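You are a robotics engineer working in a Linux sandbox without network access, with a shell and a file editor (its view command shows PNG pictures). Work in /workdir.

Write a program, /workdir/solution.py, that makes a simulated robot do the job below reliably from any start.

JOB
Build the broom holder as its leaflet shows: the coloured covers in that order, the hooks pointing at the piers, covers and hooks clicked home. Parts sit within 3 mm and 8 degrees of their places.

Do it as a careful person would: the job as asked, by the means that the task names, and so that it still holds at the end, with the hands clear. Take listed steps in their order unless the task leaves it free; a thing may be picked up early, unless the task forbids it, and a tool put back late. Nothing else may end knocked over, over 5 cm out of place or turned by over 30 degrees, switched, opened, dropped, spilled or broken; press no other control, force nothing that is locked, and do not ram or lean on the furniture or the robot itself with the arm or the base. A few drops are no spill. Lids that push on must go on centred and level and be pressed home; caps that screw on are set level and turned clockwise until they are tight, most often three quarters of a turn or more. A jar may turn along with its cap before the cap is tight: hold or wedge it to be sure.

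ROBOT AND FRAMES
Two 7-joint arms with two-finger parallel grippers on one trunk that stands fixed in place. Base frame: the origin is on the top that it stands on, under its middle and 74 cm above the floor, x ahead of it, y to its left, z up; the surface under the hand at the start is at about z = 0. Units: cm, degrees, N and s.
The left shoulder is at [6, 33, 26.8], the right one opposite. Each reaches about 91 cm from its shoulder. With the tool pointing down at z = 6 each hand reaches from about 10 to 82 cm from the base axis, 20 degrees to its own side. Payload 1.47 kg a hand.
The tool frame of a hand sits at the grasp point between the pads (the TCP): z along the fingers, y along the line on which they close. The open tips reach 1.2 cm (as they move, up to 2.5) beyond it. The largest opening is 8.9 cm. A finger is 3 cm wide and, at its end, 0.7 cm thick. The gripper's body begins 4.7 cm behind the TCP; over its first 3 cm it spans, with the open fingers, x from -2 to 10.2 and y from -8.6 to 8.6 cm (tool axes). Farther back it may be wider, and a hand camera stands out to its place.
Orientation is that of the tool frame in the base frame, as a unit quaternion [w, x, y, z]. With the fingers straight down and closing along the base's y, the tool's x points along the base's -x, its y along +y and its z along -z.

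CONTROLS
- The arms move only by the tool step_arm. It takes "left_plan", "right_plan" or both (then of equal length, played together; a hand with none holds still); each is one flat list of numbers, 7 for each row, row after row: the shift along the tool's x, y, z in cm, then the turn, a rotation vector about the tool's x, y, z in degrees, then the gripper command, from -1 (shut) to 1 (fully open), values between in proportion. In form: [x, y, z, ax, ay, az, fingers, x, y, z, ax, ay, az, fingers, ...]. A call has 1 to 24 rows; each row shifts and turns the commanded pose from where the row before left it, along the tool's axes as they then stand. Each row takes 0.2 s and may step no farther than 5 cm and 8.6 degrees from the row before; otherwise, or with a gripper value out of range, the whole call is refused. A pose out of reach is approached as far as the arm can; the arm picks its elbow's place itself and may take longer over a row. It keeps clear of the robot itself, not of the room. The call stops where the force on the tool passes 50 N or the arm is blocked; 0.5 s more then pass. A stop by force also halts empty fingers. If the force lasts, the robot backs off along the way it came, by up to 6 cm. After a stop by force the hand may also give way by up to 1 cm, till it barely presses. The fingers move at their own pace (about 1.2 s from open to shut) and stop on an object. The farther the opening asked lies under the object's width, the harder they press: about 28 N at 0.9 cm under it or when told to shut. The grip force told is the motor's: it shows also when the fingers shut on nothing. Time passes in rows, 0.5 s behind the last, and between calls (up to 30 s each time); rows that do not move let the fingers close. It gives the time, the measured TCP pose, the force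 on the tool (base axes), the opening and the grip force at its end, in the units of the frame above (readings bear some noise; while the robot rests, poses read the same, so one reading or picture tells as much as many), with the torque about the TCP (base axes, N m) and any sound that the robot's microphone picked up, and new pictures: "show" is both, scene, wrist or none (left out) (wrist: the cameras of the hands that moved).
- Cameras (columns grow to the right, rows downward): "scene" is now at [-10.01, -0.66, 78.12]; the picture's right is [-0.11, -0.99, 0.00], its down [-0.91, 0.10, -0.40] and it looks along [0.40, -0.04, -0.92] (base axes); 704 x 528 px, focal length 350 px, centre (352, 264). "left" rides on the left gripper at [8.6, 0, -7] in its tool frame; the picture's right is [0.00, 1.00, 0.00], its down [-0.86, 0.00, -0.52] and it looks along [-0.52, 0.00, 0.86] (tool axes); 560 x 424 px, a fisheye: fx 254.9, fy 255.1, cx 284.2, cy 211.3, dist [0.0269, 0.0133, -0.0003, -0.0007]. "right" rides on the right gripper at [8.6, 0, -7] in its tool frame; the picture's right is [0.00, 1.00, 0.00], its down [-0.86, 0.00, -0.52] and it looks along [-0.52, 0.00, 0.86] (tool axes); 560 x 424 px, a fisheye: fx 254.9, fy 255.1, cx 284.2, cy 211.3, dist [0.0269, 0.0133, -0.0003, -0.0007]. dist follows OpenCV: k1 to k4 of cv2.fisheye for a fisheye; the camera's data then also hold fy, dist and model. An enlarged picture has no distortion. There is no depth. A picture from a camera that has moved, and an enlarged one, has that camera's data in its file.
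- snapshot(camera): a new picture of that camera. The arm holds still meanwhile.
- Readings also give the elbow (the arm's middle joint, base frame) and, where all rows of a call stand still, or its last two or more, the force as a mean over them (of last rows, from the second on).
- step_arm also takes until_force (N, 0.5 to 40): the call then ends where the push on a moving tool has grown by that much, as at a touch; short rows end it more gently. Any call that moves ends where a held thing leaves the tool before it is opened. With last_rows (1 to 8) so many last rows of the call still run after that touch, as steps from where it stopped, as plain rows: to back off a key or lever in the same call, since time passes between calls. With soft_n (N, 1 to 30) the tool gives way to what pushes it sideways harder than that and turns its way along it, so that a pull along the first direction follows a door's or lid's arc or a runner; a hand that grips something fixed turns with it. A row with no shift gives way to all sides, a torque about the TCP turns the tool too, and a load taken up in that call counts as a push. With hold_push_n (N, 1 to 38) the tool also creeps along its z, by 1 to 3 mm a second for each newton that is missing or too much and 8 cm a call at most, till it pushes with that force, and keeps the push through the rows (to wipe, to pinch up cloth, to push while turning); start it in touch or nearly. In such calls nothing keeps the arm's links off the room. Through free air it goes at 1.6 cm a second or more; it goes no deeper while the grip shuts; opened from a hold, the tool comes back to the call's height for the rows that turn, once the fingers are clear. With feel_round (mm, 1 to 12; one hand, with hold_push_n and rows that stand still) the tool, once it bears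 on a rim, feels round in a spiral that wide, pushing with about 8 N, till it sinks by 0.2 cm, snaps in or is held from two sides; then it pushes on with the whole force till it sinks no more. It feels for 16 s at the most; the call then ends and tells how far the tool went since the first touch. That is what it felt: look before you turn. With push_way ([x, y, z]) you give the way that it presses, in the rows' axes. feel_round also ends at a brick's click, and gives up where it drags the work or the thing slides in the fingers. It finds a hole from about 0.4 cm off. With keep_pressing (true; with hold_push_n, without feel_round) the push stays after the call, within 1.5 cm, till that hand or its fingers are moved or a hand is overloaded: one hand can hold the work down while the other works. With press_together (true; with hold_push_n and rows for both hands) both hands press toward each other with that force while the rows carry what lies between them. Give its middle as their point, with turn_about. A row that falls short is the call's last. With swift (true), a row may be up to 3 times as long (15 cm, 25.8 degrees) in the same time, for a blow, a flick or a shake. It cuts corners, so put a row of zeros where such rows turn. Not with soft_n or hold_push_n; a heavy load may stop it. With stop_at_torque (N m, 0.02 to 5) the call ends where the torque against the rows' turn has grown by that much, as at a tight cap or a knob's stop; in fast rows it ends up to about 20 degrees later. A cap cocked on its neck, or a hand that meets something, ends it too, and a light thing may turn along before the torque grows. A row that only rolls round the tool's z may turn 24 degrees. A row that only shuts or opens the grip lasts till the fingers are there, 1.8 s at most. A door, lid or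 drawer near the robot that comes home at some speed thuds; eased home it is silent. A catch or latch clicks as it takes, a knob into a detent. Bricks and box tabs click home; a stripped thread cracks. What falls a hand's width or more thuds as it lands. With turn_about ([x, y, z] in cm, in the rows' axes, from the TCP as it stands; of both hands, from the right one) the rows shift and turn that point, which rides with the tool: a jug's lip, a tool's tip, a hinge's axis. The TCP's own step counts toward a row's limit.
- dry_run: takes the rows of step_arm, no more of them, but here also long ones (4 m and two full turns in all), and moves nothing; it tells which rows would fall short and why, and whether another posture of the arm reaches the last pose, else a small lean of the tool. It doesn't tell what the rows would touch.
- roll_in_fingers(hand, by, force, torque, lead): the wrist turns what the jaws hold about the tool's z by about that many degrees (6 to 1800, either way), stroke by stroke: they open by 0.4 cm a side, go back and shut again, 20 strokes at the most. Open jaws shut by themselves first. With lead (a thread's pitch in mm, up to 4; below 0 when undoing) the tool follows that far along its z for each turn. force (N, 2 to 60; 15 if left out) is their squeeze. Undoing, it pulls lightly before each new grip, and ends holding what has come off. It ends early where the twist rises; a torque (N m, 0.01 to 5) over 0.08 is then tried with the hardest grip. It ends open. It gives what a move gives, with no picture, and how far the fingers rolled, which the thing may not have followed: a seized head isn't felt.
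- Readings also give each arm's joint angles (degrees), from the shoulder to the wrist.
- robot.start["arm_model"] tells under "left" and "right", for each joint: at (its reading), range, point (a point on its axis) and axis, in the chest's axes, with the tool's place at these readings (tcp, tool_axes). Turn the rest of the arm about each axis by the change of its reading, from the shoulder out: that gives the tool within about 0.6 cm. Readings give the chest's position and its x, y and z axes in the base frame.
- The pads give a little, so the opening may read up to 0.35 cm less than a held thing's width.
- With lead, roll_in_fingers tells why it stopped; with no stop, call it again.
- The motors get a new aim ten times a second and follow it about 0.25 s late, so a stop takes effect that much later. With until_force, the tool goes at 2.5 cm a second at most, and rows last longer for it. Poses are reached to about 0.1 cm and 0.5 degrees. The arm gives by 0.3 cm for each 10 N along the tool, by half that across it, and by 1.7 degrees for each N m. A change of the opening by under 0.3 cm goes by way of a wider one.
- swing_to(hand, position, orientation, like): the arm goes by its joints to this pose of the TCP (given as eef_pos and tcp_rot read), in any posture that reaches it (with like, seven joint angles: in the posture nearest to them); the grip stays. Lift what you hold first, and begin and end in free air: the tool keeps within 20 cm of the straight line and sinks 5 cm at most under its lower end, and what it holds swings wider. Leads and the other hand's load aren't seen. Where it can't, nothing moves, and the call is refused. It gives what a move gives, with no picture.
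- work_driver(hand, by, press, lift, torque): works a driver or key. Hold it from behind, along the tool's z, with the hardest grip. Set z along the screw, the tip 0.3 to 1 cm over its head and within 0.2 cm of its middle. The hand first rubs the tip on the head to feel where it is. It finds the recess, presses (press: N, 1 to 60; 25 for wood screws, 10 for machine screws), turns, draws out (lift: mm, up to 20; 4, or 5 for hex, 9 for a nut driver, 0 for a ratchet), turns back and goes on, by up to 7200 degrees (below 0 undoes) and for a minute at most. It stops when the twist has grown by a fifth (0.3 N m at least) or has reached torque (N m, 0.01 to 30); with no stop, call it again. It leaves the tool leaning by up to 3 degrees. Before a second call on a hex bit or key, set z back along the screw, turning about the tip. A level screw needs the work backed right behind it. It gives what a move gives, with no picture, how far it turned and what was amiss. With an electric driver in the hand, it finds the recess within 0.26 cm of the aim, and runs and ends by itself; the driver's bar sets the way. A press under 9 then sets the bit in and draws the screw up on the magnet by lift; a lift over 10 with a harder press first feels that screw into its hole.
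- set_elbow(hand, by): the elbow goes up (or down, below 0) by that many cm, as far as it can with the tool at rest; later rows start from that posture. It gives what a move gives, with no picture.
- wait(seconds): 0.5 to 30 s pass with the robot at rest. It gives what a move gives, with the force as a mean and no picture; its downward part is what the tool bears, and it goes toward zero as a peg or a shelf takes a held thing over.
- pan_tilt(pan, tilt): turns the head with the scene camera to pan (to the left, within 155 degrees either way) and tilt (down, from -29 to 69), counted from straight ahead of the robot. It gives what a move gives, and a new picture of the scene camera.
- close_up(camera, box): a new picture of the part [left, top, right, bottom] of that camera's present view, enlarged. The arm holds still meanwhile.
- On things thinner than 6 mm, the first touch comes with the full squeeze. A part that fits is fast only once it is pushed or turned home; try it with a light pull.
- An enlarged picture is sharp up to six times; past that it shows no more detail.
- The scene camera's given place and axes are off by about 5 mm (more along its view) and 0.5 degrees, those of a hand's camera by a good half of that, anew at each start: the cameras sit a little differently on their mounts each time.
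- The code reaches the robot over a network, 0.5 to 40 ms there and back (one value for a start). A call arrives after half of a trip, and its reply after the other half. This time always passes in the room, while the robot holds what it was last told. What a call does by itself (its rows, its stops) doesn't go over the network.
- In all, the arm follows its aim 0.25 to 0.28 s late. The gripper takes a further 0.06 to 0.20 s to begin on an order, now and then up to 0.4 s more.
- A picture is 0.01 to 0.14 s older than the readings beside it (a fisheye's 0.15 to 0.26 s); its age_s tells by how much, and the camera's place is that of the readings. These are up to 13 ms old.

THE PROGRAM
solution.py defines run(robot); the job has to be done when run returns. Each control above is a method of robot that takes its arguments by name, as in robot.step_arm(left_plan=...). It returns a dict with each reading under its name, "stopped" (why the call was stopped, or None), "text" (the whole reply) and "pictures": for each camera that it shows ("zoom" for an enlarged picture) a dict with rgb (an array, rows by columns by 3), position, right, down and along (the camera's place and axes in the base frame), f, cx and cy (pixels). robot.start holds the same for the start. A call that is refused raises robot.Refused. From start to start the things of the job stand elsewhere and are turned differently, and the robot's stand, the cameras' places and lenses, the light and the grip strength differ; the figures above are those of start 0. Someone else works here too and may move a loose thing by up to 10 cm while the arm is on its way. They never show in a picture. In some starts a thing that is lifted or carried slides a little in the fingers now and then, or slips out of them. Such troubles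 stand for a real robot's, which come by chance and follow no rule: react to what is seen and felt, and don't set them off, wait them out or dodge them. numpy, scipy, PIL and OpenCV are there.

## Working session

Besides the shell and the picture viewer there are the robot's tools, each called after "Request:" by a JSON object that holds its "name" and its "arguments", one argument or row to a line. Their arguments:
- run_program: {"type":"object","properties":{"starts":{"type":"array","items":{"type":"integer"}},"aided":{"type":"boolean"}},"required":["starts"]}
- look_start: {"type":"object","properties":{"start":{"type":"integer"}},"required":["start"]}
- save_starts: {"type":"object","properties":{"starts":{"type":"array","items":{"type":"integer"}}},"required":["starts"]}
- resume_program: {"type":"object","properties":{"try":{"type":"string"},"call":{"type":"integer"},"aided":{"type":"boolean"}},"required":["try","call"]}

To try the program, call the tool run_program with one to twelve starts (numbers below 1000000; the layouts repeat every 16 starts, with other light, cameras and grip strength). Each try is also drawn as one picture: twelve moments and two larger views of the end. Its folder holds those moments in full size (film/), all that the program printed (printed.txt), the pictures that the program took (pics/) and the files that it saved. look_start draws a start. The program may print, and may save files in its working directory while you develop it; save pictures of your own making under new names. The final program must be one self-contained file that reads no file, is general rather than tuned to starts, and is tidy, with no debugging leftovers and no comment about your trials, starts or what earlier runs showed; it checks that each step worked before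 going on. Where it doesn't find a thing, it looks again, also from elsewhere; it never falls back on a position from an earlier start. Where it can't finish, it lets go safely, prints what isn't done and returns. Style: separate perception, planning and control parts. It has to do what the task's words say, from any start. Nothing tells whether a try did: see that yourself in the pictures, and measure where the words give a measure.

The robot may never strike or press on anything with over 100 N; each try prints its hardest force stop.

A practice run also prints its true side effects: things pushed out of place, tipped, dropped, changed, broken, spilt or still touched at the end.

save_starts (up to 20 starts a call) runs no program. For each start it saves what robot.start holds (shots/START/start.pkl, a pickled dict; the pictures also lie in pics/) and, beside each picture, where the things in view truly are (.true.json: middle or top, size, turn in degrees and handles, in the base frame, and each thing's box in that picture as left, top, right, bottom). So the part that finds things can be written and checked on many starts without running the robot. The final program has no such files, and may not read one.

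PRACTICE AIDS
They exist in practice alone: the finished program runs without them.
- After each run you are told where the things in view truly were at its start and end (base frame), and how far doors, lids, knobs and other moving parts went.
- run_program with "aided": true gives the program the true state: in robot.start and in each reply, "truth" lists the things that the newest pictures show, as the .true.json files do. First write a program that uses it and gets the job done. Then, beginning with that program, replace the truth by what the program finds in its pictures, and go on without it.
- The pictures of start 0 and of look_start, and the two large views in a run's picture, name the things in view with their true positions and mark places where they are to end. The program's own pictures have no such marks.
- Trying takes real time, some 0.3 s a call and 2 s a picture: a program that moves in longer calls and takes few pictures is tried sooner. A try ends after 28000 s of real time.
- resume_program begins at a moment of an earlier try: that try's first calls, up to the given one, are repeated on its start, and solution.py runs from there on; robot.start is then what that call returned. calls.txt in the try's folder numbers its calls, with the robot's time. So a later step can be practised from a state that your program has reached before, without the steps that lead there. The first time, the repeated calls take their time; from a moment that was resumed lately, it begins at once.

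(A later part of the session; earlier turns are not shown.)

```bash
cd /workdir && ls -la . src dev runs && wc -l src/*.py
```

```text
.:
total 84
drwxr-xr-x  8 agent agent  4096 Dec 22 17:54 .
drwxr-xr-x 22 root  root   4096 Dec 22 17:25 ..
drwxr-xr-x  2 agent agent  4096 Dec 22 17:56 dev
-rw-r--r--  1 agent agent   769 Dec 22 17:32 mo.py
-rw-r--r--  1 agent agent   561 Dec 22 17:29 mont.py
drwxr-xr-x  2 agent agent  4096 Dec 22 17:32 pics
drwxr-xr-x  9 agent agent  4096 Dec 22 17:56 runs
drwxr-xr-x 18 agent agent  4096 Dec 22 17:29 shots
-rw-r--r--  1 agent agent 36489 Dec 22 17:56 solution.py
drwxr-xr-x  2 agent agent  4096 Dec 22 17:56 src
drwxr-xr-x  3 agent agent  4096 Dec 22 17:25 start0
-rw-r--r--  1 agent agent   840 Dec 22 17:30 tl.py

dev:
total 60
drwxr-xr-x 2 agent agent 4096 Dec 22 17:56 .
drwxr-xr-x 8 agent agent 4096 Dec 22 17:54 ..
-rw-r--r-- 1 agent agent 2308 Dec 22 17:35 base0.py
-rw-r--r-- 1 agent agent 3126 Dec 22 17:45 exp1.py
-rw-r--r-- 1 agent agent 3895 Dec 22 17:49 exp2.py
-rw-r--r-- 1 agent agent 2580 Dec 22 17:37 kin0.py
-rw-r--r-- 1 agent agent 1514 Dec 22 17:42 lib.py
-rw-r--r-- 1 agent agent 1303 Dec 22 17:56 survey_run.py
-rw-r--r-- 1 agent agent 1343 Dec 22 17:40 t1.py
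-rw-r--r-- 1 agent agent 1343 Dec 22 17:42 t2.py
-rw-r--r-- 1 agent agent  294 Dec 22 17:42 t3.py
-rw-r--r-- 1 agent agent 2221 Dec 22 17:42 t4.py
-rw-r--r-- 1 agent agent 2432 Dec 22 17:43 t5.py
-rw-r--r-- 1 agent agent  890 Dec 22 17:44 t6.py
-rw-r--r-- 1 agent agent  756 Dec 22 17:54 t7.py

runs:
total 36
drwxr-xr-x 9 agent agent 4096 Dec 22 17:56 .
drwxr-xr-x 8 agent agent 4096 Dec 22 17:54 ..
drwxr-xr-x 4 agent agent 4096 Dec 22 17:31 002_start0
drwxr-xr-x 4 agent agent 4096 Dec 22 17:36 003_start0
drwxr-xr-x 4 agent agent 4096 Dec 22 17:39 004_start0
drwxr-xr-x 4 agent agent 4096 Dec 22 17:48 005_start0
drwxr-xr-x 4 agent agent 4096 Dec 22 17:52 006_start0
drwxr-xr-x 4 agent agent 4096 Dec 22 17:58 007_start0
drwxr-xr-x 4 agent agent 4096 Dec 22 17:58 007_start3

src:
total 56
drwxr-xr-x 2 agent agent  4096 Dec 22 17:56 .
drwxr-xr-x 8 agent agent  4096 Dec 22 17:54 ..
-rw-r--r-- 1 agent agent   174 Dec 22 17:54 0_head.py
-rw-r--r-- 1 agent agent  3654 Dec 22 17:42 a_geometry.py
-rw-r--r-- 1 agent agent  4404 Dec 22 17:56 b_models.py
-rw-r--r-- 1 agent agent 10476 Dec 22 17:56 c_edges.py
-rw-r--r-- 1 agent agent  9724 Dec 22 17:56 f_arms.py
-rw-r--r-- 1 agent agent  6754 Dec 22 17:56 h_control.py
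    9 src/0_head.py
  119 src/a_geometry.py
   86 src/b_models.py
  209 src/c_edges.py
  180 src/f_arms.py
  150 src/h_control.py
  753 total
```

```bash
cd /workdir && cat src/0_head.py src/a_geometry.py src/b_models.py
```

```text
import functools
import itertools

import cv2
import numpy as np
from scipy import ndimage
from scipy.spatial import ConvexHull
from scipy.spatial.transform import Rotation

# --------------------------------------------------------------------------
# Geometry.  Poses are 4 x 4 matrices; units are cm, degrees and newtons.
# --------------------------------------------------------------------------

X, Y, Z = np.eye(3)


def unit(v):
    return v / np.linalg.norm(v, axis=-1, keepdims=True)


def shift(*p):
    T = np.eye(4)
    T[:3, 3] = p
    return T


def turn(axis, degrees=1.0):
    """The turn about an axis; with no angle given, the axis is a rotation vector."""
    T = np.eye(4)
    T[:3, :3] = cv2.Rodrigues(np.radians(degrees) * np.asarray(axis, float))[0]
    return T


def frame(x, y, z, origin):
    T = shift(*origin)
    T[:3, :3] = np.column_stack([x, y, z])
    return T


def inverse(T):
    return frame(*T[:3, :3], -T[:3, :3].T @ T[:3, 3])


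def carry(T, points):
    return np.asarray(points, float) @ T[:3, :3].T + T[:3, 3]


def nudge(T, d):
    """T shifted by d[:3] and turned about its own origin by d[3:], both in the outer axes."""
    out = turn(d[3:]) @ T
    out[:3, 3] = T[:3, 3] + d[:3]
    return out


def difference(A, B):
    """The nudge that takes B to A."""
    spin = Rotation.from_matrix(A[:3, :3] @ B[:3, :3].T).as_rotvec(degrees=True)
    return np.concatenate([A[:3, 3] - B[:3, 3], spin])


def gap(A, B):
    """Distance and angle between two poses."""
    d = difference(A, B)
    return np.linalg.norm(d[:3]), np.linalg.norm(d[3:])


def angle_between(a, b):
    return np.degrees(np.arccos(np.clip(unit(a) @ unit(b), -1, 1)))


def heading(v):
    return np.degrees(np.arctan2(v[1], v[0]))


def ring(radius, z, x=0.0, y=0.0, corners=24):
    a = np.linspace(0, 2 * np.pi, corners, endpoint=False)
    return np.column_stack([x + radius * np.cos(a), y + radius * np.sin(a), np.full(corners, z)])


def rectangle(half_x, half_y, z, x=0.0, y=0.0):
    return np.array([[x + i * half_x, y + j * half_y, z] for i, j in ((-1, -1), (1, -1), (1, 1), (-1, 1))])


class Solid:
    """A convex body, known by its corners and by the planes that bound it."""

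    def __init__(self, corners, planes=None):
        self.corners = np.asarray(corners, float)
        if planes is None:
            planes = np.unique(ConvexHull(self.corners).equations.round(5), axis=0)
        self.planes = planes

    def at(self, T):
        return Solid(carry(T, self.corners), self.planes @ inverse(T))

    def clearance(self, points):
        """How far the points lie outside (a lower bound; negative inside)."""
        return (points @ self.planes[:, :3].T + self.planes[:, 3]).max(-1)

    def meets(self, origin, rays, reach=np.inf):
        """Whether origin + t * ray is inside for some t between 0 and reach."""
        height = self.planes[:, :3] @ origin + self.planes[:, 3]
        slope = rays @ self.planes[:, :3].T
        t = -height / np.where(np.abs(slope) < 1e-9, 1e-9, slope)
        first = np.where(slope < 0, t, 0).max(1)
        last = np.where(slope < 0, np.inf, t).min(1)
        return np.maximum(first, 0) < np.minimum(last, reach)


def block(xs, ys, zs, bevel=0.0):
    corners = np.array(list(itertools.product(xs, ys, zs)), float)
    if bevel:
        inward = bevel * np.sign(corners.mean(0) - corners)
        corners = np.vstack([corners + inward * (1 - axis) for axis in np.eye(3)])
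    return Solid(corners)


def drum(radius, z0, z1, x=0.0, y=0.0, bevel=0.0, corners=24):
    levels = [(radius, z0 + bevel), (radius, z1 - bevel)]
    if bevel:
        levels += [(radius - bevel, z0), (radius - bevel, z1)]
    return Solid(np.vstack([ring(r, z, x, y, corners) for r, z in levels]))


def placed(solids, T):
    return [solid.at(T) for solid in solids]


# --------------------------------------------------------------------------
# Models: the kit, what stands round it, and the gripper
# --------------------------------------------------------------------------

class Shape:
    """Convex solids, the contrast of their outline (None: unused) and outlines marked on their faces."""

    def __init__(self, solids, contrast, marks=()):
        self.solids, self.contrast, self.marks = solids, contrast, list(marks)
        self.corners = np.vstack([solid.corners for solid in solids])
        self.middle = (self.corners.min(0) + self.corners.max(0)) / 2


# The rail's x runs from the pier that has no stud to the far end, its y from the sockets to the piers.
PLATE_Z, PIER_Z, PIN_Z = 3.2, 6.0, 6.9
PIER_XS, PIER_Y, SOCKET_Y = (-16.0, -8.0, 0.0, 8.0, 16.0), 1.4, -3.0
AXLE_XS = tuple(x - 3.0 for x in PIER_XS[1:])
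RAIL = Shape(
    [block((-19.5, 19.5), (-4.8, 4.8), (0, 1.8)), block((-17.5, 17.5), (-4.2, 4.2), (1.8, PLATE_Z))]
    + [block((x - 0.75, x + 0.75), (PIER_Y - 1.9, PIER_Y + 1.9), (PLATE_Z, PIER_Z)) for x in PIER_XS]
    + [drum(0.4, PIER_Z, PIN_Z, x, PIER_Y, corners=8) for x in PIER_XS[1:]],
    None,
    [(rectangle(17.5, 4.2, PLATE_Z), Z, -1)]
    + [(rectangle(0.52, 0.52, PLATE_Z, x, SOCKET_Y), Z, 1) for x in PIER_XS]
    + [(ring(0.415, PLATE_Z, x, PIER_Y), Z, 1) for x in AXLE_XS])

# Each part's origin is the middle of its underside as it is fitted; a hook's nose points along y.
AXLE = Shape([drum(0.4, 0, 4.9, bevel=0.12)], 0, [(ring(0.28, 4.9), Z, 0), (ring(0.28, 0), -Z, 0)])
ROLLER = Shape([drum(1.66, 0, 2.72, bevel=0.1, corners=32)], 1,
               [(ring(0.44, 2.6), Z, 1), (ring(0.44, 0.12), -Z, 1)])
COVER = Shape([block((-2.4, 2.4), (-1.9, 1.9), (0, 1.1), 0.03)], 0,
              [(ring(0.47, z, x), side, 1) for x in (-1.5, 1.5) for z, side in ((1.1, Z), (0.0, -Z))])
HOOK_COLLAR = block((-0.8, 0.8), (-0.8, 0.8), (1.1, 1.43), 0.08)
HOOK = Shape([Solid(np.vstack([rectangle(0.39, 0.39, 0), rectangle(0.5, 0.5, 0.14), rectangle(0.5, 0.5, 1.1)])),
              HOOK_COLLAR,
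              block((-0.56, 0.56), (-0.4, 0.4), (1.35, 4.3), 0.09),
              block((-0.56, 0.56), (-0.4, 1.48), (3.78, 4.5), 0.09)], 1)

TRAY_HALF, TRAY_FLOOR, TRAY_RIM = np.array([13.75, 9.75]), 0.4, 1.5
TRAY_WALLS = ([block((-13.75, 13.75), (-9.75, 9.75), (0, TRAY_FLOOR))]
              + [block((s * 13.3, s * 13.75), (-9.75, 9.75), (0, TRAY_RIM)) for s in (-1, 1)]
              + [block((-13.75, 13.75), (s * 9.3, s * 9.75), (0, TRAY_RIM)) for s in (-1, 1)])


def finger_tip(width):
    """How far the finger tips reach beyond the TCP at this opening."""
    return np.sqrt(5.5 ** 2 - (width / 2 - 0.9) ** 2) - 2.99


@functools.lru_cache(maxsize=None)
def finger_solids(width):
    tip, inner = finger_tip(width), width / 2
    outer = max(5.5, inner + 4.2)
    solids = []
    for s in (-1, 1):
        link = ((inner + 0.3, 3.7), (inner + 1.7, 3.7), (outer, 6.5), (outer, 8.0), (inner + 0.3, 8.0))
        solids += [block((-1.5, 1.5), (s * inner, s * (inner + 0.7)), (tip - 4.2, tip)),
                   block((-0.9, 0.9), (s * (inner + 0.5), s * (inner + 1.4)), (tip - 4.6, tip - 1.1)),
                   Solid([[x, s * y, tip - back] for x in (-1.2, 1.2) for y, back in link])]
    return solids


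PALM = [Solid(np.vstack([rectangle(2.0, 5.2, -4.7), rectangle(3.3, 5.2, -9.0), rectangle(3.8, 4.4, -14.5)])),
        block((-5.6, -2.5), (-1.5, 1.5), (-11.7, -7.7)),
        block((-1.3, 1.3), (-1.3, 1.3), (-2.5, 0.1)).at(shift(8.6, 0, -7) @ turn(Y, -31.2)),
        Solid([[x, y, z - dz] for x, z in ((3, -11.0), (8.6, -7.8)) for y in (-1, 1) for dz in (0, 1.2)])]


def skin(solid, spacing):
    """Points spread over a solid's surface."""
    points = [solid.corners]
    for a, b, c in solid.corners[ConvexHull(solid.corners).simplices]:
        n = int(np.ceil(max(np.linalg.norm(b - a), np.linalg.norm(c - a), np.linalg.norm(c - b)) / spacing))
        points.append([a + (b - a) * i / n + (c - a) * j / n for i in range(n + 1) for j in range(n + 1 - i)])
    points = np.vstack(points)
    return points[np.unique(np.round(points / spacing), axis=0, return_index=True)[1]]


@functools.lru_cache(maxsize=None)
def finger_points(width):
    return np.vstack([skin(solid, 1.3 if k % 3 == 2 else 0.6) for k, solid in enumerate(finger_solids(width))])


PALM_POINTS = np.vstack([skin(solid, 1.6) for solid in PALM])
```

```bash
cd /workdir && cat src/c_edges.py
```

```text
# --------------------------------------------------------------------------
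# Perception 1: pictures, and fitting the edges of a known shape to them
# --------------------------------------------------------------------------

class Lens:
    """A pinhole or fisheye lens; points are in the camera's own frame."""

    def __init__(self, picture):
        self.f = np.array([picture['f'], picture.get('fy', picture['f'])])
        self.centre = np.array([picture['cx'], picture['cy']]) - 0.5
        self.bend = np.append(np.asarray(picture['dist'])[3::-1], 1.0) if picture.get('model') == 'fisheye' else None

    def project(self, points):
        if self.bend is None:
            return self.f * points[..., :2] / np.maximum(points[..., 2:], 1e-3) + self.centre
        aside = np.linalg.norm(points[..., :2], axis=-1, keepdims=True) + 1e-9
        angle = np.minimum(np.arctan2(aside, points[..., 2:]), 1.6)
        return self.f * angle * np.polyval(self.bend, angle ** 2) * points[..., :2] / aside + self.centre

    def rays(self, pixels):
        flat = (pixels - self.centre) / self.f
        if self.bend is not None:
            angle = radius = np.linalg.norm(flat, axis=-1, keepdims=True) + 1e-9
            for _ in range(6):
                angle = radius / np.polyval(self.bend, angle ** 2)
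            flat = flat * np.tan(np.minimum(angle, 1.5)) / radius
        return np.concatenate([flat, np.ones_like(flat[..., :1])], -1)


class View:
    """A hand camera's picture, with the tool pose that it was taken from and the camera's mount."""

    def __init__(self, picture, tool, mount, screens=()):
        self.image = cv2.GaussianBlur(picture['rgb'].astype(np.float32), (0, 0), 0.8)
        self.lens = Lens(picture)
        self.size = np.array(self.image.shape[1::-1])
        self.tool, self.mount, self.screens = tool, mount, list(screens)

    @property
    def camera(self):
        return self.tool @ self.mount

    def project(self, points):
        return self.lens.project(carry(inverse(self.camera), points))

    def rays(self, pixels):
        """Directions (base axes) through the pixels, each one cm long along the camera's axis."""
        return self.lens.rays(pixels) @ self.camera[:3, :3].T

    def scale(self, point):
        """Pixels per cm at this point."""
        local = carry(inverse(self.camera), point)
        return self.lens.f[0] / max(local[2] if self.lens.bend is None else np.linalg.norm(local), 1.0)

    def inside(self, pixels, margin=0.0):
        framed = ((pixels >= margin) & (pixels <= self.size - 1 - margin)).all(-1)
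        if self.lens.bend is None:
            return framed
        return framed & (np.linalg.norm((pixels - self.lens.centre) / self.lens.f, axis=-1) < 1.08)

    def hidden(self, solids, pixels, depth=np.inf):
        origin, rays = self.camera[:3, 3], self.rays(pixels)
        hit = np.zeros(len(pixels), bool)
        for solid in solids:
            hit |= solid.meets(origin, rays, depth)
        return hit


def lookup(image, pixels):
    """Bilinear samples of an image at an array of pixels with two leading axes."""
    return cv2.remap(image, pixels.astype(np.float32), None, cv2.INTER_LINEAR, borderMode=cv2.BORDER_REPLICATE)


def trace(view, T, corners, spacing):
    """Points along the outline of convex corners as the view sees it, with outward normals."""
    flat = view.project(carry(T, corners))
    a = cv2.convexHull(flat.astype(np.float32), returnPoints=False)[:, 0]
    b = np.roll(a, -1)
    length = np.linalg.norm(flat[b] - flat[a], axis=1) + 1e-9
    end = np.cumsum(length)
    count = int(np.clip(end[-1] / spacing, 8, 160))
    s = (np.arange(count) + 0.5) * end[-1] / count
    k = np.searchsorted(end, s)
    points = corners[b[k]] + ((end[k] - s) / length[k])[:, None] * (corners[a[k]] - corners[b[k]])
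    along = (flat[b[k]] - flat[a[k]]) / length[k, None]
    return points, np.column_stack([along[:, 1], -along[:, 0]])


def expected_edges(view, shape, T, others=(), spacing=5.0):
    """The shape's edges that the view should show: points (shape frame), normals and contrasts."""
    own, camera = placed(shape.solids, T), view.camera
    front = list(others) + view.screens
    found = [(np.zeros((0, 3)), np.zeros((0, 2)), np.zeros(0))]
    outlines = [] if shape.contrast is None else [(s.corners, None, shape.contrast) for s in shape.solids]
    for corners, facing, contrast in outlines + shape.marks:
        if facing is not None and unit(camera[:3, 3] - carry(T, corners.mean(0))) @ T[:3, :3] @ facing < 0.25:
            continue
        points, normals = trace(view, T, corners, spacing)
        found.append((points, normals, np.full(len(points), contrast + (10 if facing is None else 0))))
    points, normals, contrast = (np.concatenate(column) for column in zip(*found))
    rim = contrast > 5
    world = carry(T, points)
    pixels, depth = view.project(world), carry(inverse(camera), world)[:, 2]
    keep = view.inside(pixels, 4) & (depth > 1)
    keep &= ~view.hidden(own, pixels + 2.5 * normals * rim[:, None], np.where(rim, np.inf, depth - 0.25))
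    keep &= ~view.hidden(front, pixels + 2.5 * normals, depth - 0.25)
    return points[keep], normals[keep], (contrast - 10 * rim)[keep]


def edge_strength(view, pixels, normals, contrast, steps):
    """How sharply the colour changes across each edge, at these steps along its normal.

    A contrast of 1 asks for a darker inside, -1 for a lighter one, 0 for any change.
    """
    line = pixels[:, None] + steps[None, :, None] * normals[:, None]
    inner, outer = (lookup(view.image, line + side * normals[:, None]) for side in (-1.2, 1.2))
    change = (outer - inner) / np.sqrt(0.5 * (outer + inner).mean(-1, keepdims=True) + 10) / 8
    light = change.mean(-1)
    hue = np.linalg.norm(change - light[..., None], axis=-1)
    signed = light * contrast[:, None]
    return np.where(contrast[:, None] == 0, np.abs(light), np.maximum(signed, -0.3 * signed)) + hue


class Sighting:
    """The edges that one view shows within some reach (cm) of where a shape's edges are expected."""

    FAINT = 0.035

    def __init__(self, view, shape, T, reach, others=()):
        self.view = view
        self.points, self.normals, contrast = expected_edges(view, shape, T, others)
        self.scale = view.scale(T[:3, 3])
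        self.target = view.project(carry(T, self.points))
        self.strength = np.zeros(len(self.points))
        if not len(self.points):
            return
        span = int(np.clip(reach * self.scale, 3, 60))
        steps = np.arange(-span - 1.0, span + 2)
        s = edge_strength(view, self.target, self.normals, contrast, steps)
        left, middle, right = s[:, :-2], s[:, 1:-1], s[:, 2:]
        merit = np.sqrt(middle) * ((middle >= left) & (middle >= right)) * (1 - 0.5 * (steps[1:-1] / span) ** 2)
        best = np.arange(len(s)), merit.argmax(1)
        fine = 0.5 * (right[best] - left[best]) / np.maximum(2 * middle[best] - left[best] - right[best], 1e-6)
        self.target = self.target + (steps[1:-1][best[1]] + np.clip(fine, -0.5, 0.5))[:, None] * self.normals
        self.strength = np.where(merit[best] > 0, middle[best], 0)

    def errors(self, T):
        """Edge errors (cm), their weights, the points and the errors' slopes by the points."""
        world = carry(T, self.points)
        probes = world + 0.01 * np.vstack([np.zeros(3), np.eye(3)])[:, None]
        error = ((self.view.project(probes) - self.target) * self.normals).sum(-1) / self.scale
        weight = np.clip(self.strength / self.FAINT - 0.7, 0, 2) / 2
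        return error[0], weight, world, (error[1:] - error[0]).T / 0.01

    def agreement(self, T):
        """For each expected edge point, how well (0 to 1) the picture bears it out."""
        error, weight, _, _ = self.errors(T)
        return np.minimum(2 * weight, 1) * np.exp(-0.5 * (error / (0.025 + 0.6 / self.scale)) ** 2)


def pose_slopes(world, slope, origin):
    return np.hstack([slope, np.radians(np.cross(world - origin, slope))])


def fit_shape(views, shape, T, doubt, reaches=(0.4, 0.2, 0.1, 0.06), others=()):
    """The pose near T whose edges best match the views, and the share of its edges that were seen.

    doubt gives how far T may be off, along and about the base axes, or a full 6 x 6 stiffness.
    """
    stiffness = np.diag(1 / np.square(doubt)) if np.ndim(doubt) == 1 else doubt
    guess = T
    for reach in reaches:
        sightings = [Sighting(view, shape, T, reach, others) for view in views]
        for _ in range(4):
            H, g = stiffness.copy(), stiffness @ difference(T, guess)
            for sighting in sightings:
                error, weight, world, slope = sighting.errors(T)
                J = pose_slopes(world, slope, T[:3, 3])
                weight = weight / (1 + (error / (0.3 * reach)) ** 2) ** 2 / (0.05 + 0.5 * reach) ** 2
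                H += J.T @ (weight[:, None] * J)
                g += J.T @ (weight * error)
            T = nudge(T, -np.linalg.solve(H, g))
    seen = np.concatenate([sighting.agreement(T) for sighting in sightings])
    return T, seen.sum() / max(len(seen), 25)


def calibrate(views, shape, T, mount, others=()):
    """Fit a level shape's pose and, in place, the camera's pose on the hand."""
    stiffness = np.diag(1 / np.square([5, 5, 0.5, 0.02, 0.02, 10] + [0.5] * 3 + [0.7] * 3))
    guess, given = T, mount.copy()
    for reach in (0.6, 0.4, 0.25, 0.12, 0.06, 0.06):
        sightings = [Sighting(view, shape, T, reach, others) for view in views]
        for _ in range(4):
            H = stiffness.copy()
            g = stiffness @ np.concatenate([difference(T, guess), difference(mount, given)])
            for sighting in sightings:
                error, weight, world, slope = sighting.errors(T)
                axes, eye = sighting.view.tool[:3, :3], sighting.view.camera[:3, 3]
                by_camera = -pose_slopes(world, slope, eye)
                J = np.hstack([pose_slopes(world, slope, T[:3, 3]), by_camera[:, :3] @ axes, by_camera[:, 3:] @ axes])
                weight = weight / (1 + (error / (0.3 * reach)) ** 2) ** 2 / (0.05 + 0.5 * reach) ** 2
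                H += J.T @ (weight[:, None] * J)
                g += J.T @ (weight * error)
            step = -np.linalg.solve(H, g)
            T = nudge(T, step[:6])
            mount[:] = nudge(mount, step[6:])
    return T, [sighting.agreement(T).mean() if len(sighting.points) else 0.0 for sighting in sightings]
```

```bash
cd /workdir && cat src/f_arms.py src/h_control.py
```

```text
# --------------------------------------------------------------------------
# Planning 1: arm postures and collision-free routes
# --------------------------------------------------------------------------

class Obstacles:
    """The table top and some solids on it."""

    def __init__(self, solids):
        self.solids = list(solids)
        self.boxes = [(solid.corners.min(0), solid.corners.max(0)) for solid in self.solids]

    def clearance(self, points, most, table=True):
        """The free distance round each point, told up to the given most."""
        flat = points.reshape(-1, 3)
        free = np.minimum(flat[:, 2], most) if table else np.full(len(flat), float(most))
        lowest, highest = flat.min(0) - most, flat.max(0) + most
        for solid, (low, high) in zip(self.solids, self.boxes):
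            if (low < highest).all() and (high > lowest).all():
                near = np.flatnonzero(((flat > low - most) & (flat < high + most)).all(1))
                if len(near):
                    free[near] = np.minimum(free[near], solid.clearance(flat[near]))
        return free.reshape(points.shape[:-1])

    def least(self, poses, points, most, table=True):
        """For each pose, the least clearance of these points that ride on it."""
        world = points @ poses[:, :3, :3].transpose(0, 2, 1) + poses[:, None, :3, 3]
        return self.clearance(world, most, table).min(1)


class Arm:
    """Kinematics of one arm, worked for many postures at once."""

    LEVER = 25.0
    WRIST_RADIUS = 4.6

    def __init__(self, start, name):
        model, chest = start['arm_model'][name], frame(*start['chest axes'], start['chest position'])
        self.rest, self.limits = np.array(model['at']), np.array(model['range'])
        self.points = carry(chest, model['point'])
        self.axes = unit(np.array(model['axis']) @ chest[:3, :3].T)
        self.tool = chest @ frame(*model['tool_axes'], model['tcp'])
        self.foot = self.points[0] * [1, 1, 0]
        x, y, _ = self.foot
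        self.column = [drum(6.5, 0, 1.4, x, y, corners=16), drum(4.9, 0, 32, x, y, corners=16)]
        spread = np.random.default_rng(1).uniform(-1, 1, (36, 7))
        self.seeds = [0, -20, 0, 125, 0, 65, 0] + spread * [70, 40, 50, 45, 130, 50, 170]

    def forward(self, postures):
        """Each joint's point and axis, and the tool's pose."""
        n = len(postures)
        R, t = np.tile(np.eye(3), (n, 1, 1)), np.zeros((n, 3))
        points, axes = np.empty((n, 7, 3)), np.empty((n, 7, 3))
        angles = np.radians(postures - self.rest)[:, :, None, None]
        for i, (point, axis) in enumerate(zip(self.points, self.axes)):
            points[:, i], axes[:, i] = R @ point + t, R @ axis
            K = np.cross(np.eye(3), axis)
            R = R @ (np.eye(3) + np.sin(angles[:, i]) * K + (1 - np.cos(angles[:, i])) * (K @ K))
            t = points[:, i] - R @ point
        moved = np.tile(np.eye(4), (n, 1, 1))
        moved[:, :3, :3], moved[:, :3, 3] = R, t
        return points, axes, moved @ self.tool

    def solve(self, poses, postures, steps=14, tidy=0.0):
        """Postures near the given ones that reach the poses, and whether they do.

        With tidy, the spare freedom is used to straighten the elbow and to leave the joints' ends.
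        """
        q = np.array(postures, float)
        low, high = self.limits[:, 0] + 3, self.limits[:, 1] - 3
        for step in range(steps):
            points, axes, tools = self.forward(q)
            spin = poses[..., :3, :3] @ tools[:, :3, :3].transpose(0, 2, 1)
            sine = 0.5 * (spin - spin.transpose(0, 2, 1))[:, [2, 0, 1], [1, 2, 0]]
            angle = np.arctan2(np.linalg.norm(sine, axis=1), 0.5 * (np.trace(spin, axis1=1, axis2=2) - 1))
            error = np.hstack([poses[..., :3, 3] - tools[:, :3, 3], self.LEVER * angle[:, None] * unit(sine + 1e-12)])
            J = np.concatenate([np.cross(axes, tools[:, None, :3, 3] - points), self.LEVER * axes], 2)
            back = J @ np.linalg.inv(J.transpose(0, 2, 1) @ J + 1.5 * np.eye(6))
            change = np.degrees(back @ error[..., None])
            if tidy and step < steps - 6:
                wish = -tidy * q * [0, 0, 1, 0, 0.3, 0, 0] + np.clip(q, low + 18, high - 18) - q
                change += wish[..., None] - back @ (J.transpose(0, 2, 1) @ wish[..., None])
            change = change[..., 0]
            q = np.clip(q + change / np.maximum(1, np.abs(change).max(1, keepdims=True) / 30), low, high)
        return q, np.linalg.norm(error, axis=1) < 0.08

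    def link_centres(self, postures):
        """Centres of spheres that cover the elbow, the forearm and the wrist, and the tool's pose."""
        points, axes, tools = self.forward(postures)
        elbow, wrist = points[:, 3], points[:, 4]
        forearm = axes[:, 4] * np.sign(((elbow - wrist) * axes[:, 4]).sum(1))[:, None]
        behind = [tools[:, :3, 3] - back * tools[:, :3, 2] for back in (17.0, 21.0, 25.0)]
        centres = [elbow] + [wrist + t * forearm for t in (32, 24, 16, 8, 0)] + behind
        return np.stack(centres, 1), tools

    def link_clearance(self, postures, obstacles, most=4.0):
        centres, _ = self.link_centres(postures)
        return obstacles.clearance(centres, most + self.WRIST_RADIUS).min(1) - self.WRIST_RADIUS

    def strain(self, postures):
        """How awkward each posture is."""
        slack = np.minimum(postures - self.limits[:, 0], self.limits[:, 1] - postures)
        near_end = (np.maximum(0, 1 - slack / 18) ** 2).sum(1)
        stretched = np.maximum(0, 1 - (postures[:, 3] - self.limits[3, 0]) / 40)
        return np.abs(postures) @ [0.002, 0, 0.01, 0, 0.004, 0, 0.001] + 2 * near_end + stretched

    def reach(self, paths, now, obstacles):
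        """For each list of tool poses: the best postures that follow it (or None), and their cost."""
        paths = np.array(paths)
        seeds = np.vstack([self.seeds, now])
        owner = np.repeat(np.arange(len(paths)), len(seeds))
        q, good = self.solve(paths[owner, 0], np.tile(seeds, (len(paths), 1)), steps=30, tidy=0.3)
        owner, postures = owner[good], q[good][:, None]
        for k in range(1, paths.shape[1]):
            if len(owner):
                q, good = self.solve(paths[owner, k], postures[:, -1], steps=10)
                good &= np.abs(q - postures[:, -1]).max(1) < 45
                owner, postures = owner[good], np.concatenate([postures, q[:, None]], 1)[good]
        best, costs = [None] * len(paths), np.full(len(paths), np.inf)
        if len(owner):
            flat = postures.reshape(-1, 7)
            free = self.link_clearance(flat, obstacles).reshape(len(owner), -1).min(1)
            cost = self.strain(flat).reshape(len(owner), -1).max(1) + 0.5 * (4 - free)
            cost += 0.002 * np.abs(postures[:, -1] - now).max(1) + np.where(free < 1.0, np.inf, 0)
            for k in np.argsort(-cost):
                if np.isfinite(cost[k]):
                    best[owner[k]], costs[owner[k]] = postures[k], cost[k]
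        return best, costs

    def clearance(self, postures, obstacles, riders, most=4.0):
        """The least clearance of the links and of the points that ride on the tool."""
        tools = self.forward(postures)[2]
        return np.minimum(self.link_clearance(postures, obstacles, most), obstacles.least(tools, riders, most))

    def clear_between(self, a, b, obstacles, riders):
        """Whether the joints may go straight from a to b: with 2.5 cm to spare, or nearly as much as at the ends."""
        share = np.linspace(0, 1, int(np.abs(b - a).max() / 3) + 6)[:, None]
        postures = a + share * (b - a)
        free = self.clearance(postures, obstacles, riders)
        tcp = self.forward(postures)[2][:, :3, 3]
        need = [free[end] - 0.3 + 0.15 * np.linalg.norm(tcp - tcp[end], axis=1) for end in (0, -1)]
        return (free >= np.minimum(2.5, np.minimum(*need))).all()

    def above(self, posture):
        """Postures like this one with the tool drawn up into free air."""
        tool = self.forward(posture[None])[2][0]
        outward = (tool[:3, 3] - self.foot) * [1, 1, 0]
        radius = np.linalg.norm(outward)
        moves = [unit(outward) * (np.clip(radius, 26, far) - radius) + Z * max(height - tool[2, 3], 3)
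                 for height, far in ((19, 58), (27, 42))]
        q, good = self.solve(np.array([shift(*move) @ tool for move in moves]), [posture] * len(moves))
        return list(q[good])

    def routes(self, a, b, obstacles, riders):
        """Lists of postures that lead from a to b clear of the obstacles, the simplest first."""
        known = {}

        def clear(p, q):
            key = (p.tobytes(), q.tobytes())
            if key not in known:
                known[key] = self.clear_between(p, q, obstacles, riders)
            return known[key]

        if clear(a, b):
            yield [b]
        ups, downs = ([[]] + [[q] for q in self.above(end)] for end in (a, b))
        hubs = [[]] + [[np.array([j1, -25, 0, 125, 0, 80, (a[6] + b[6]) / 2])] for j1 in ((a[0] + b[0]) / 2, 0, -45)]
        for hub, up, down in itertools.product(hubs, ups, downs):
            way = [a] + up + hub + down + [b]
            if len(way) > 2 and all(clear(p, q) for p, q in zip(way, way[1:])):
                yield way[1:]

    def legs(self, a, b):
        """The way from a to b, cut into legs on which the tool keeps near a straight line."""
        tcp = self.forward(np.array([a, (a + b) / 2, b]))[2][:, :3, 3]
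        bow = tcp[1] - (tcp[0] + tcp[2]) / 2
        if np.linalg.norm(bow) < 12 and tcp[1, 2] > min(tcp[0, 2], tcp[2, 2]) - 3:
            return [b]
        return self.legs(a, (a + b) / 2) + self.legs((a + b) / 2, b)


# --------------------------------------------------------------------------
# Control: the two hands
# --------------------------------------------------------------------------

class Setback(Exception):
    """A step did not work out; the robot is at rest and may try again."""


class Link:
    """The connection to the robot: keeps the newest readings and the sounds heard."""

    def __init__(self, robot):
        self.robot, self.readings, self.sounds = robot, dict(robot.start), []

    def call(self, control, **arguments):
        reply = getattr(self.robot, control)(**arguments)
        self.readings.update(reply)
        self.sounds += [line for line in reply['text'].lower().splitlines() if line.startswith('heard')]
        return reply

    def heard(self, word, since):
        return any(word in sound for sound in self.sounds[since:])


class Hand:
    """One arm with its gripper and camera."""

    FULL_WIDTH = 8.9

    def __init__(self, link, name):
        self.link, self.name = link, name
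        start = link.robot.start
        self.arm = Arm(start, name)
        self.side = np.sign(self.arm.foot[1])
        picture = start['pictures'].get(name) or link.call('snapshot', camera=name)['pictures'][name]
        self.lens, self.picture_size = Lens(picture), np.array(picture['rgb'].shape[1::-1])
        along = unit(np.array(picture['along']))
        down = unit(np.cross(along, picture['right']))
        self.mount = inverse(self.tool) @ frame(np.cross(down, along), down, along, picture['position'])
        self.aim, self.opening, self.load = self.tool, self.FULL_WIDTH, None
        self.at_rest = True

    def reading(self, what):
        return self.link.readings[f'{self.name}_{what}']

    @property
    def tool(self):
        w, x, y, z = self.reading('tcp_rot')
        return frame(*Rotation.from_quat([x, y, z, w]).as_matrix().T, self.reading('eef_pos'))

    @property
    def posture(self):
        return np.array(self.reading('joint angles'), float)

    @property
    def width(self):
        return round(float(np.clip(self.reading('grip_width'), 0, self.FULL_WIDTH)), 1)

    def riders(self):
        """Points on everything that moves with the tool."""
        return np.vstack([finger_points(self.width), PALM_POINTS] + ([] if self.load is None else [self.load]))

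    def rest(self):
        if not self.at_rest:
            self.link.call('wait', seconds=0.8)
            self.at_rest = True

    def play(self, steps, **options):
        """Run rows (shift and turn in tool axes); tells why they were stopped, if so."""
        command = 2 * self.opening / self.FULL_WIDTH - 1
        plan = [float(value) for step in steps for value in (*step, command)]
        self.at_rest = False
        return self.link.call('step_arm', **{f'{self.name}_plan': plan}, **options)['stopped']

    def set_opening(self, width):
        self.opening = float(np.clip(width, 0, self.FULL_WIDTH))
        self.play([np.zeros(6)])

    def glide(self, goal, pace=2.0, **options):
        """Move straight to a pose at this pace (cm a row); tells why it stopped short, if so."""
        start, (distance, angle) = self.aim, gap(goal, self.aim)
        count = int(np.ceil(max(distance / pace, angle / 6, 1)))
        move, steps = difference(goal, start), []
        for k in range(count):
            axes = nudge(start, move * k / count)[:3, :3]
            steps.append(np.concatenate([move[:3] @ axes, move[3:] @ axes]) / count)
        for first in range(0, count, 24):
            stopped = self.play(steps[first:first + 24], **options)
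            if stopped:
                share = (self.tool[:3, 3] - start[:3, 3]) @ move[:3] / max(distance, 1e-3) ** 2
                self.aim = nudge(start, move * share)
                return stopped
        self.aim = goal
        return None

    def can_glide(self, goals):
        """Whether the robot itself finds straight moves through these poses in reach."""
        plan, here = [], self.aim
        for goal in goals:
            move = difference(goal, here)
            plan += [*move[:3] @ here[:3, :3], *move[3:] @ here[:3, :3], 2 * self.opening / self.FULL_WIDTH - 1]
            here = goal
        reply = self.link.robot.dry_run(**{f'{self.name}_plan': [float(value) for value in plan]})
        return 'fall short' not in reply['text']

    def swing(self, goal, posture=None):
        """Go by the joints, which is the most exact way; tells whether the hand got there."""
        x, y, z, w = Rotation.from_matrix(goal[:3, :3]).as_quat()
        like = self.posture if posture is None else posture
        try:
            reply = self.link.call('swing_to', hand=self.name, position=goal[:3, 3].tolist(),
                                   orientation=[float(w), float(x), float(y), float(z)], like=like.tolist())
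        except self.link.robot.Refused:
            return False
        self.at_rest = False
        arrived = not reply['stopped'] and gap(self.tool, goal)[0] < 1.0
        self.aim = goal if arrived else self.tool
        return arrived

    def travel(self, goal, posture, obstacles):
        """Go to a pose in a posture, round the obstacles; tells whether the hand got there."""
        start = self.posture
        for route in itertools.islice(self.arm.routes(start, posture, obstacles, self.riders()), 3):
            way = [leg for a, b in zip([start] + route, route) for leg in self.arm.legs(a, b)]
            poses = list(self.arm.forward(np.array(way))[2][:-1]) + [goal]
            if all(self.swing(pose, leg) for pose, leg in zip(poses, way)):
                return True
            if np.abs(self.posture - start).max() > 2:
                return False
        return False

    def view(self, point=None, radius=None):
        """A whole picture, or an enlarged one of this radius round a point."""
        self.rest()
        if point is None:
            picture = self.link.call('snapshot', camera=self.name)['pictures'][self.name]
        else:
            local = carry(inverse(self.tool @ self.mount), point)
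            half = np.clip(self.lens.f[0] * np.arctan(radius / np.linalg.norm(local)), 47, 170)
            middle = np.clip(self.lens.project(local), half, self.picture_size - half)
            box = np.concatenate([middle - half, middle + half]).tolist()
            picture = self.link.call('close_up', camera=self.name, box=box)['pictures']['zoom']
        return View(picture, self.tool, self.mount, placed(finger_solids(self.width) + PALM[:1], self.tool))


def facing_down(x, y, z, camera_heading, lean=0.0):
    """A tool pose with the camera on that side of it; a lean tips the camera's side up."""
    return shift(x, y, z) @ turn(Z, camera_heading) @ turn(Y, -lean) @ turn(X, 180)
```

```bash
cd /workdir && cat dev/lib.py dev/survey_run.py; cat tl.py; cat mo.py
```

```text
import glob,pickle,sys,time,os
for f in sorted(glob.glob('/workdir/src/*.py')): exec(compile(open(f).read(),f,'exec'))
def q2T(q,p):
    T=shift(*p); T[:3,:3]=Rotation.from_quat([q[1],q[2],q[3],q[0]]).as_matrix(); return T
def oldviews(path,mount):
    out=[]
    for s in pickle.load(open(path,'rb')):
        h=s['hand']; r=s['r']
        out.append(View(s['pic'],h,q2T(r[h+'_tcp_rot'],r[h+'_eef_pos']),mount))
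    return out
def draw(view,items,crop=None,size=400,gain=1.0,others=()):
    """items: list of (shape,T); crop: (point, half width cm)"""
    im=np.clip(255*(view.image/255)**(1/gain),0,255).astype(np.uint8)[:,:,::-1].copy()
    if crop is not None:
        c=view.project(np.array(crop[0],float)); w=crop[1]*view.scale(np.array(crop[0],float))
    else: c=view.size/2; w=view.size[0]/2
    s=size/2/w
    M=np.array([[s,0,size/2-s*c[0]],[0,s,size/2-s*c[1]]])
    im=cv2.warpAffine(im,M,(size,size),flags=cv2.INTER_CUBIC)
    for shape,T in items:
        P,n,c_=expected_edges(view,shape,T,others,spacing=max(1.5,4/s))
        for u in view.project(carry(T,P))@M[:,:2].T+M[:,2]:
            x,y=int(round(u[0])),int(round(u[1]))
            if 0<=x<size and 0<=y<size: im[y,x]=(0,255,0); im[y,max(x-1,0)]=(0,255,0)
    return im
def sheet(ims,cols,path='pics/a.png'):
    ims=list(ims)
    while len(ims)%cols: ims.append(np.zeros_like(ims[0]))
    cv2.imwrite(path,np.vstack([np.hstack(ims[i:i+cols]) for i in range(0,len(ims),cols)]))
np.set_printoptions(precision=3,suppress=True,linewidth=200)
import pickle,time
def run(robot):
    t0=time.time()
    link=Link(robot); hands=[Hand(link,n) for n in ('left','right')]
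    log=[]
    obst=Obstacles(hands[0].arm.column+hands[1].arm.column+[block((-20,50),(-100,100),(0,9)),block((50,80),(-60,60),(0,31))])
    def go(h,T):
        (q,),c=h.arm.reach([[T]],h.posture,obst)
        ok=q is not None and h.travel(T,q[0],obst)
        if not ok: print('FAIL',h.name,T[:3,3],None if q is None else q.round(0))
        return ok
    for h in hands:
        T=h.tool; T[0,3]=min(T[0,3],38); T[2,3]=max(T[2,3],29); h.glide(T,4)
    park=lambda h: go(h,facing_down(14,h.side*72,30,h.side*80))
    park(hands[1])
    for h in hands:
        s=h.side
        for x,y,z,hd,lean in ((30,8,28,-s*150,8),(30,-6,28,180+s*20,8),(35,4,27,-s*30,20),(36,30,27,0,20),(36,36,27,180-s*30,15),(30,54,27,s*45,20),(10,60,24,s*80,10)):
            if go(h,facing_down(x,s*y,z,hd,lean)):
                h.rest(); pic=link.call('snapshot',camera=h.name)['pictures'][h.name]
                log.append(dict(pic=pic,hand=h.name,tool=h.tool,mount=h.mount.copy(),width=h.width,q={k.name:k.posture for k in hands}))
        park(h)
    pickle.dump(dict(views=log,start={k:v for k,v in robot.start.items() if k!='pictures'}),open('survey.pkl','wb'))
    print('time',time.time()-t0)
import json,glob
for s in range(16):
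    seen={}
    for c in ['scene','left','right']:
        d=json.load(open(f'shots/{s}/pics/000_{c}.true.json'))
        for t in d['things']:
            seen[(t['name'],tuple(t['centre']))]=t
    print('---',s)
    by={}
    for k,t in sorted(seen.items()):
        by.setdefault(t['name'],[]).append(t)
    for n,l in by.items():
        if n=='steel axle': print('  axle',l[0]['centre'],l[-1]['centre'],len(l),[t['tilt'] for t in l])
        elif n=='rubber roller': print('  roller',[(t['centre'],t['tilt']) for t in l])
        elif n=='cloth hook': print('  hook',[(t['centre'],t['yaw'],t['tilt'],t['foot_top_z']) for t in l])
        else: print('  ',n,[(t['centre'],t['yaw'],t['tilt']) for t in l], [k for k in l[0] if k not in ('name','centre','size','yaw','tilt','foot_top_z','box')] or '')
import sys,cv2,numpy as np
# usage: mo.py out cols size files... (suffix :r rotates 180)
out,cols,size=sys.argv[1],int(sys.argv[2]),int(sys.argv[3])
ims=[]
for f in sys.argv[4:]:
    rot=f.endswith(':r'); f=f[:-2] if rot else f
    im=cv2.imread(f)
    if rot: im=im[::-1,::-1].copy()
    s=size/max(im.shape[:2]); im=cv2.resize(im,None,fx=s,fy=s,interpolation=cv2.INTER_AREA if s<1 else cv2.INTER_CUBIC)
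    cv2.putText(im,f.split('/')[-1][:-4],(3,14),0,0.45,(0,255,255),1)
    ims.append(im)
h=max(i.shape[0] for i in ims);w=max(i.shape[1] for i in ims)
ims=[np.pad(i,((0,h-i.shape[0]),(0,w-i.shape[1]),(0,0))) for i in ims]
while len(ims)%cols: ims.append(np.zeros_like(ims[0]))
cv2.imwrite(out,np.vstack([np.hstack(ims[i:i+cols]) for i in range(0,len(ims),cols)]))
```

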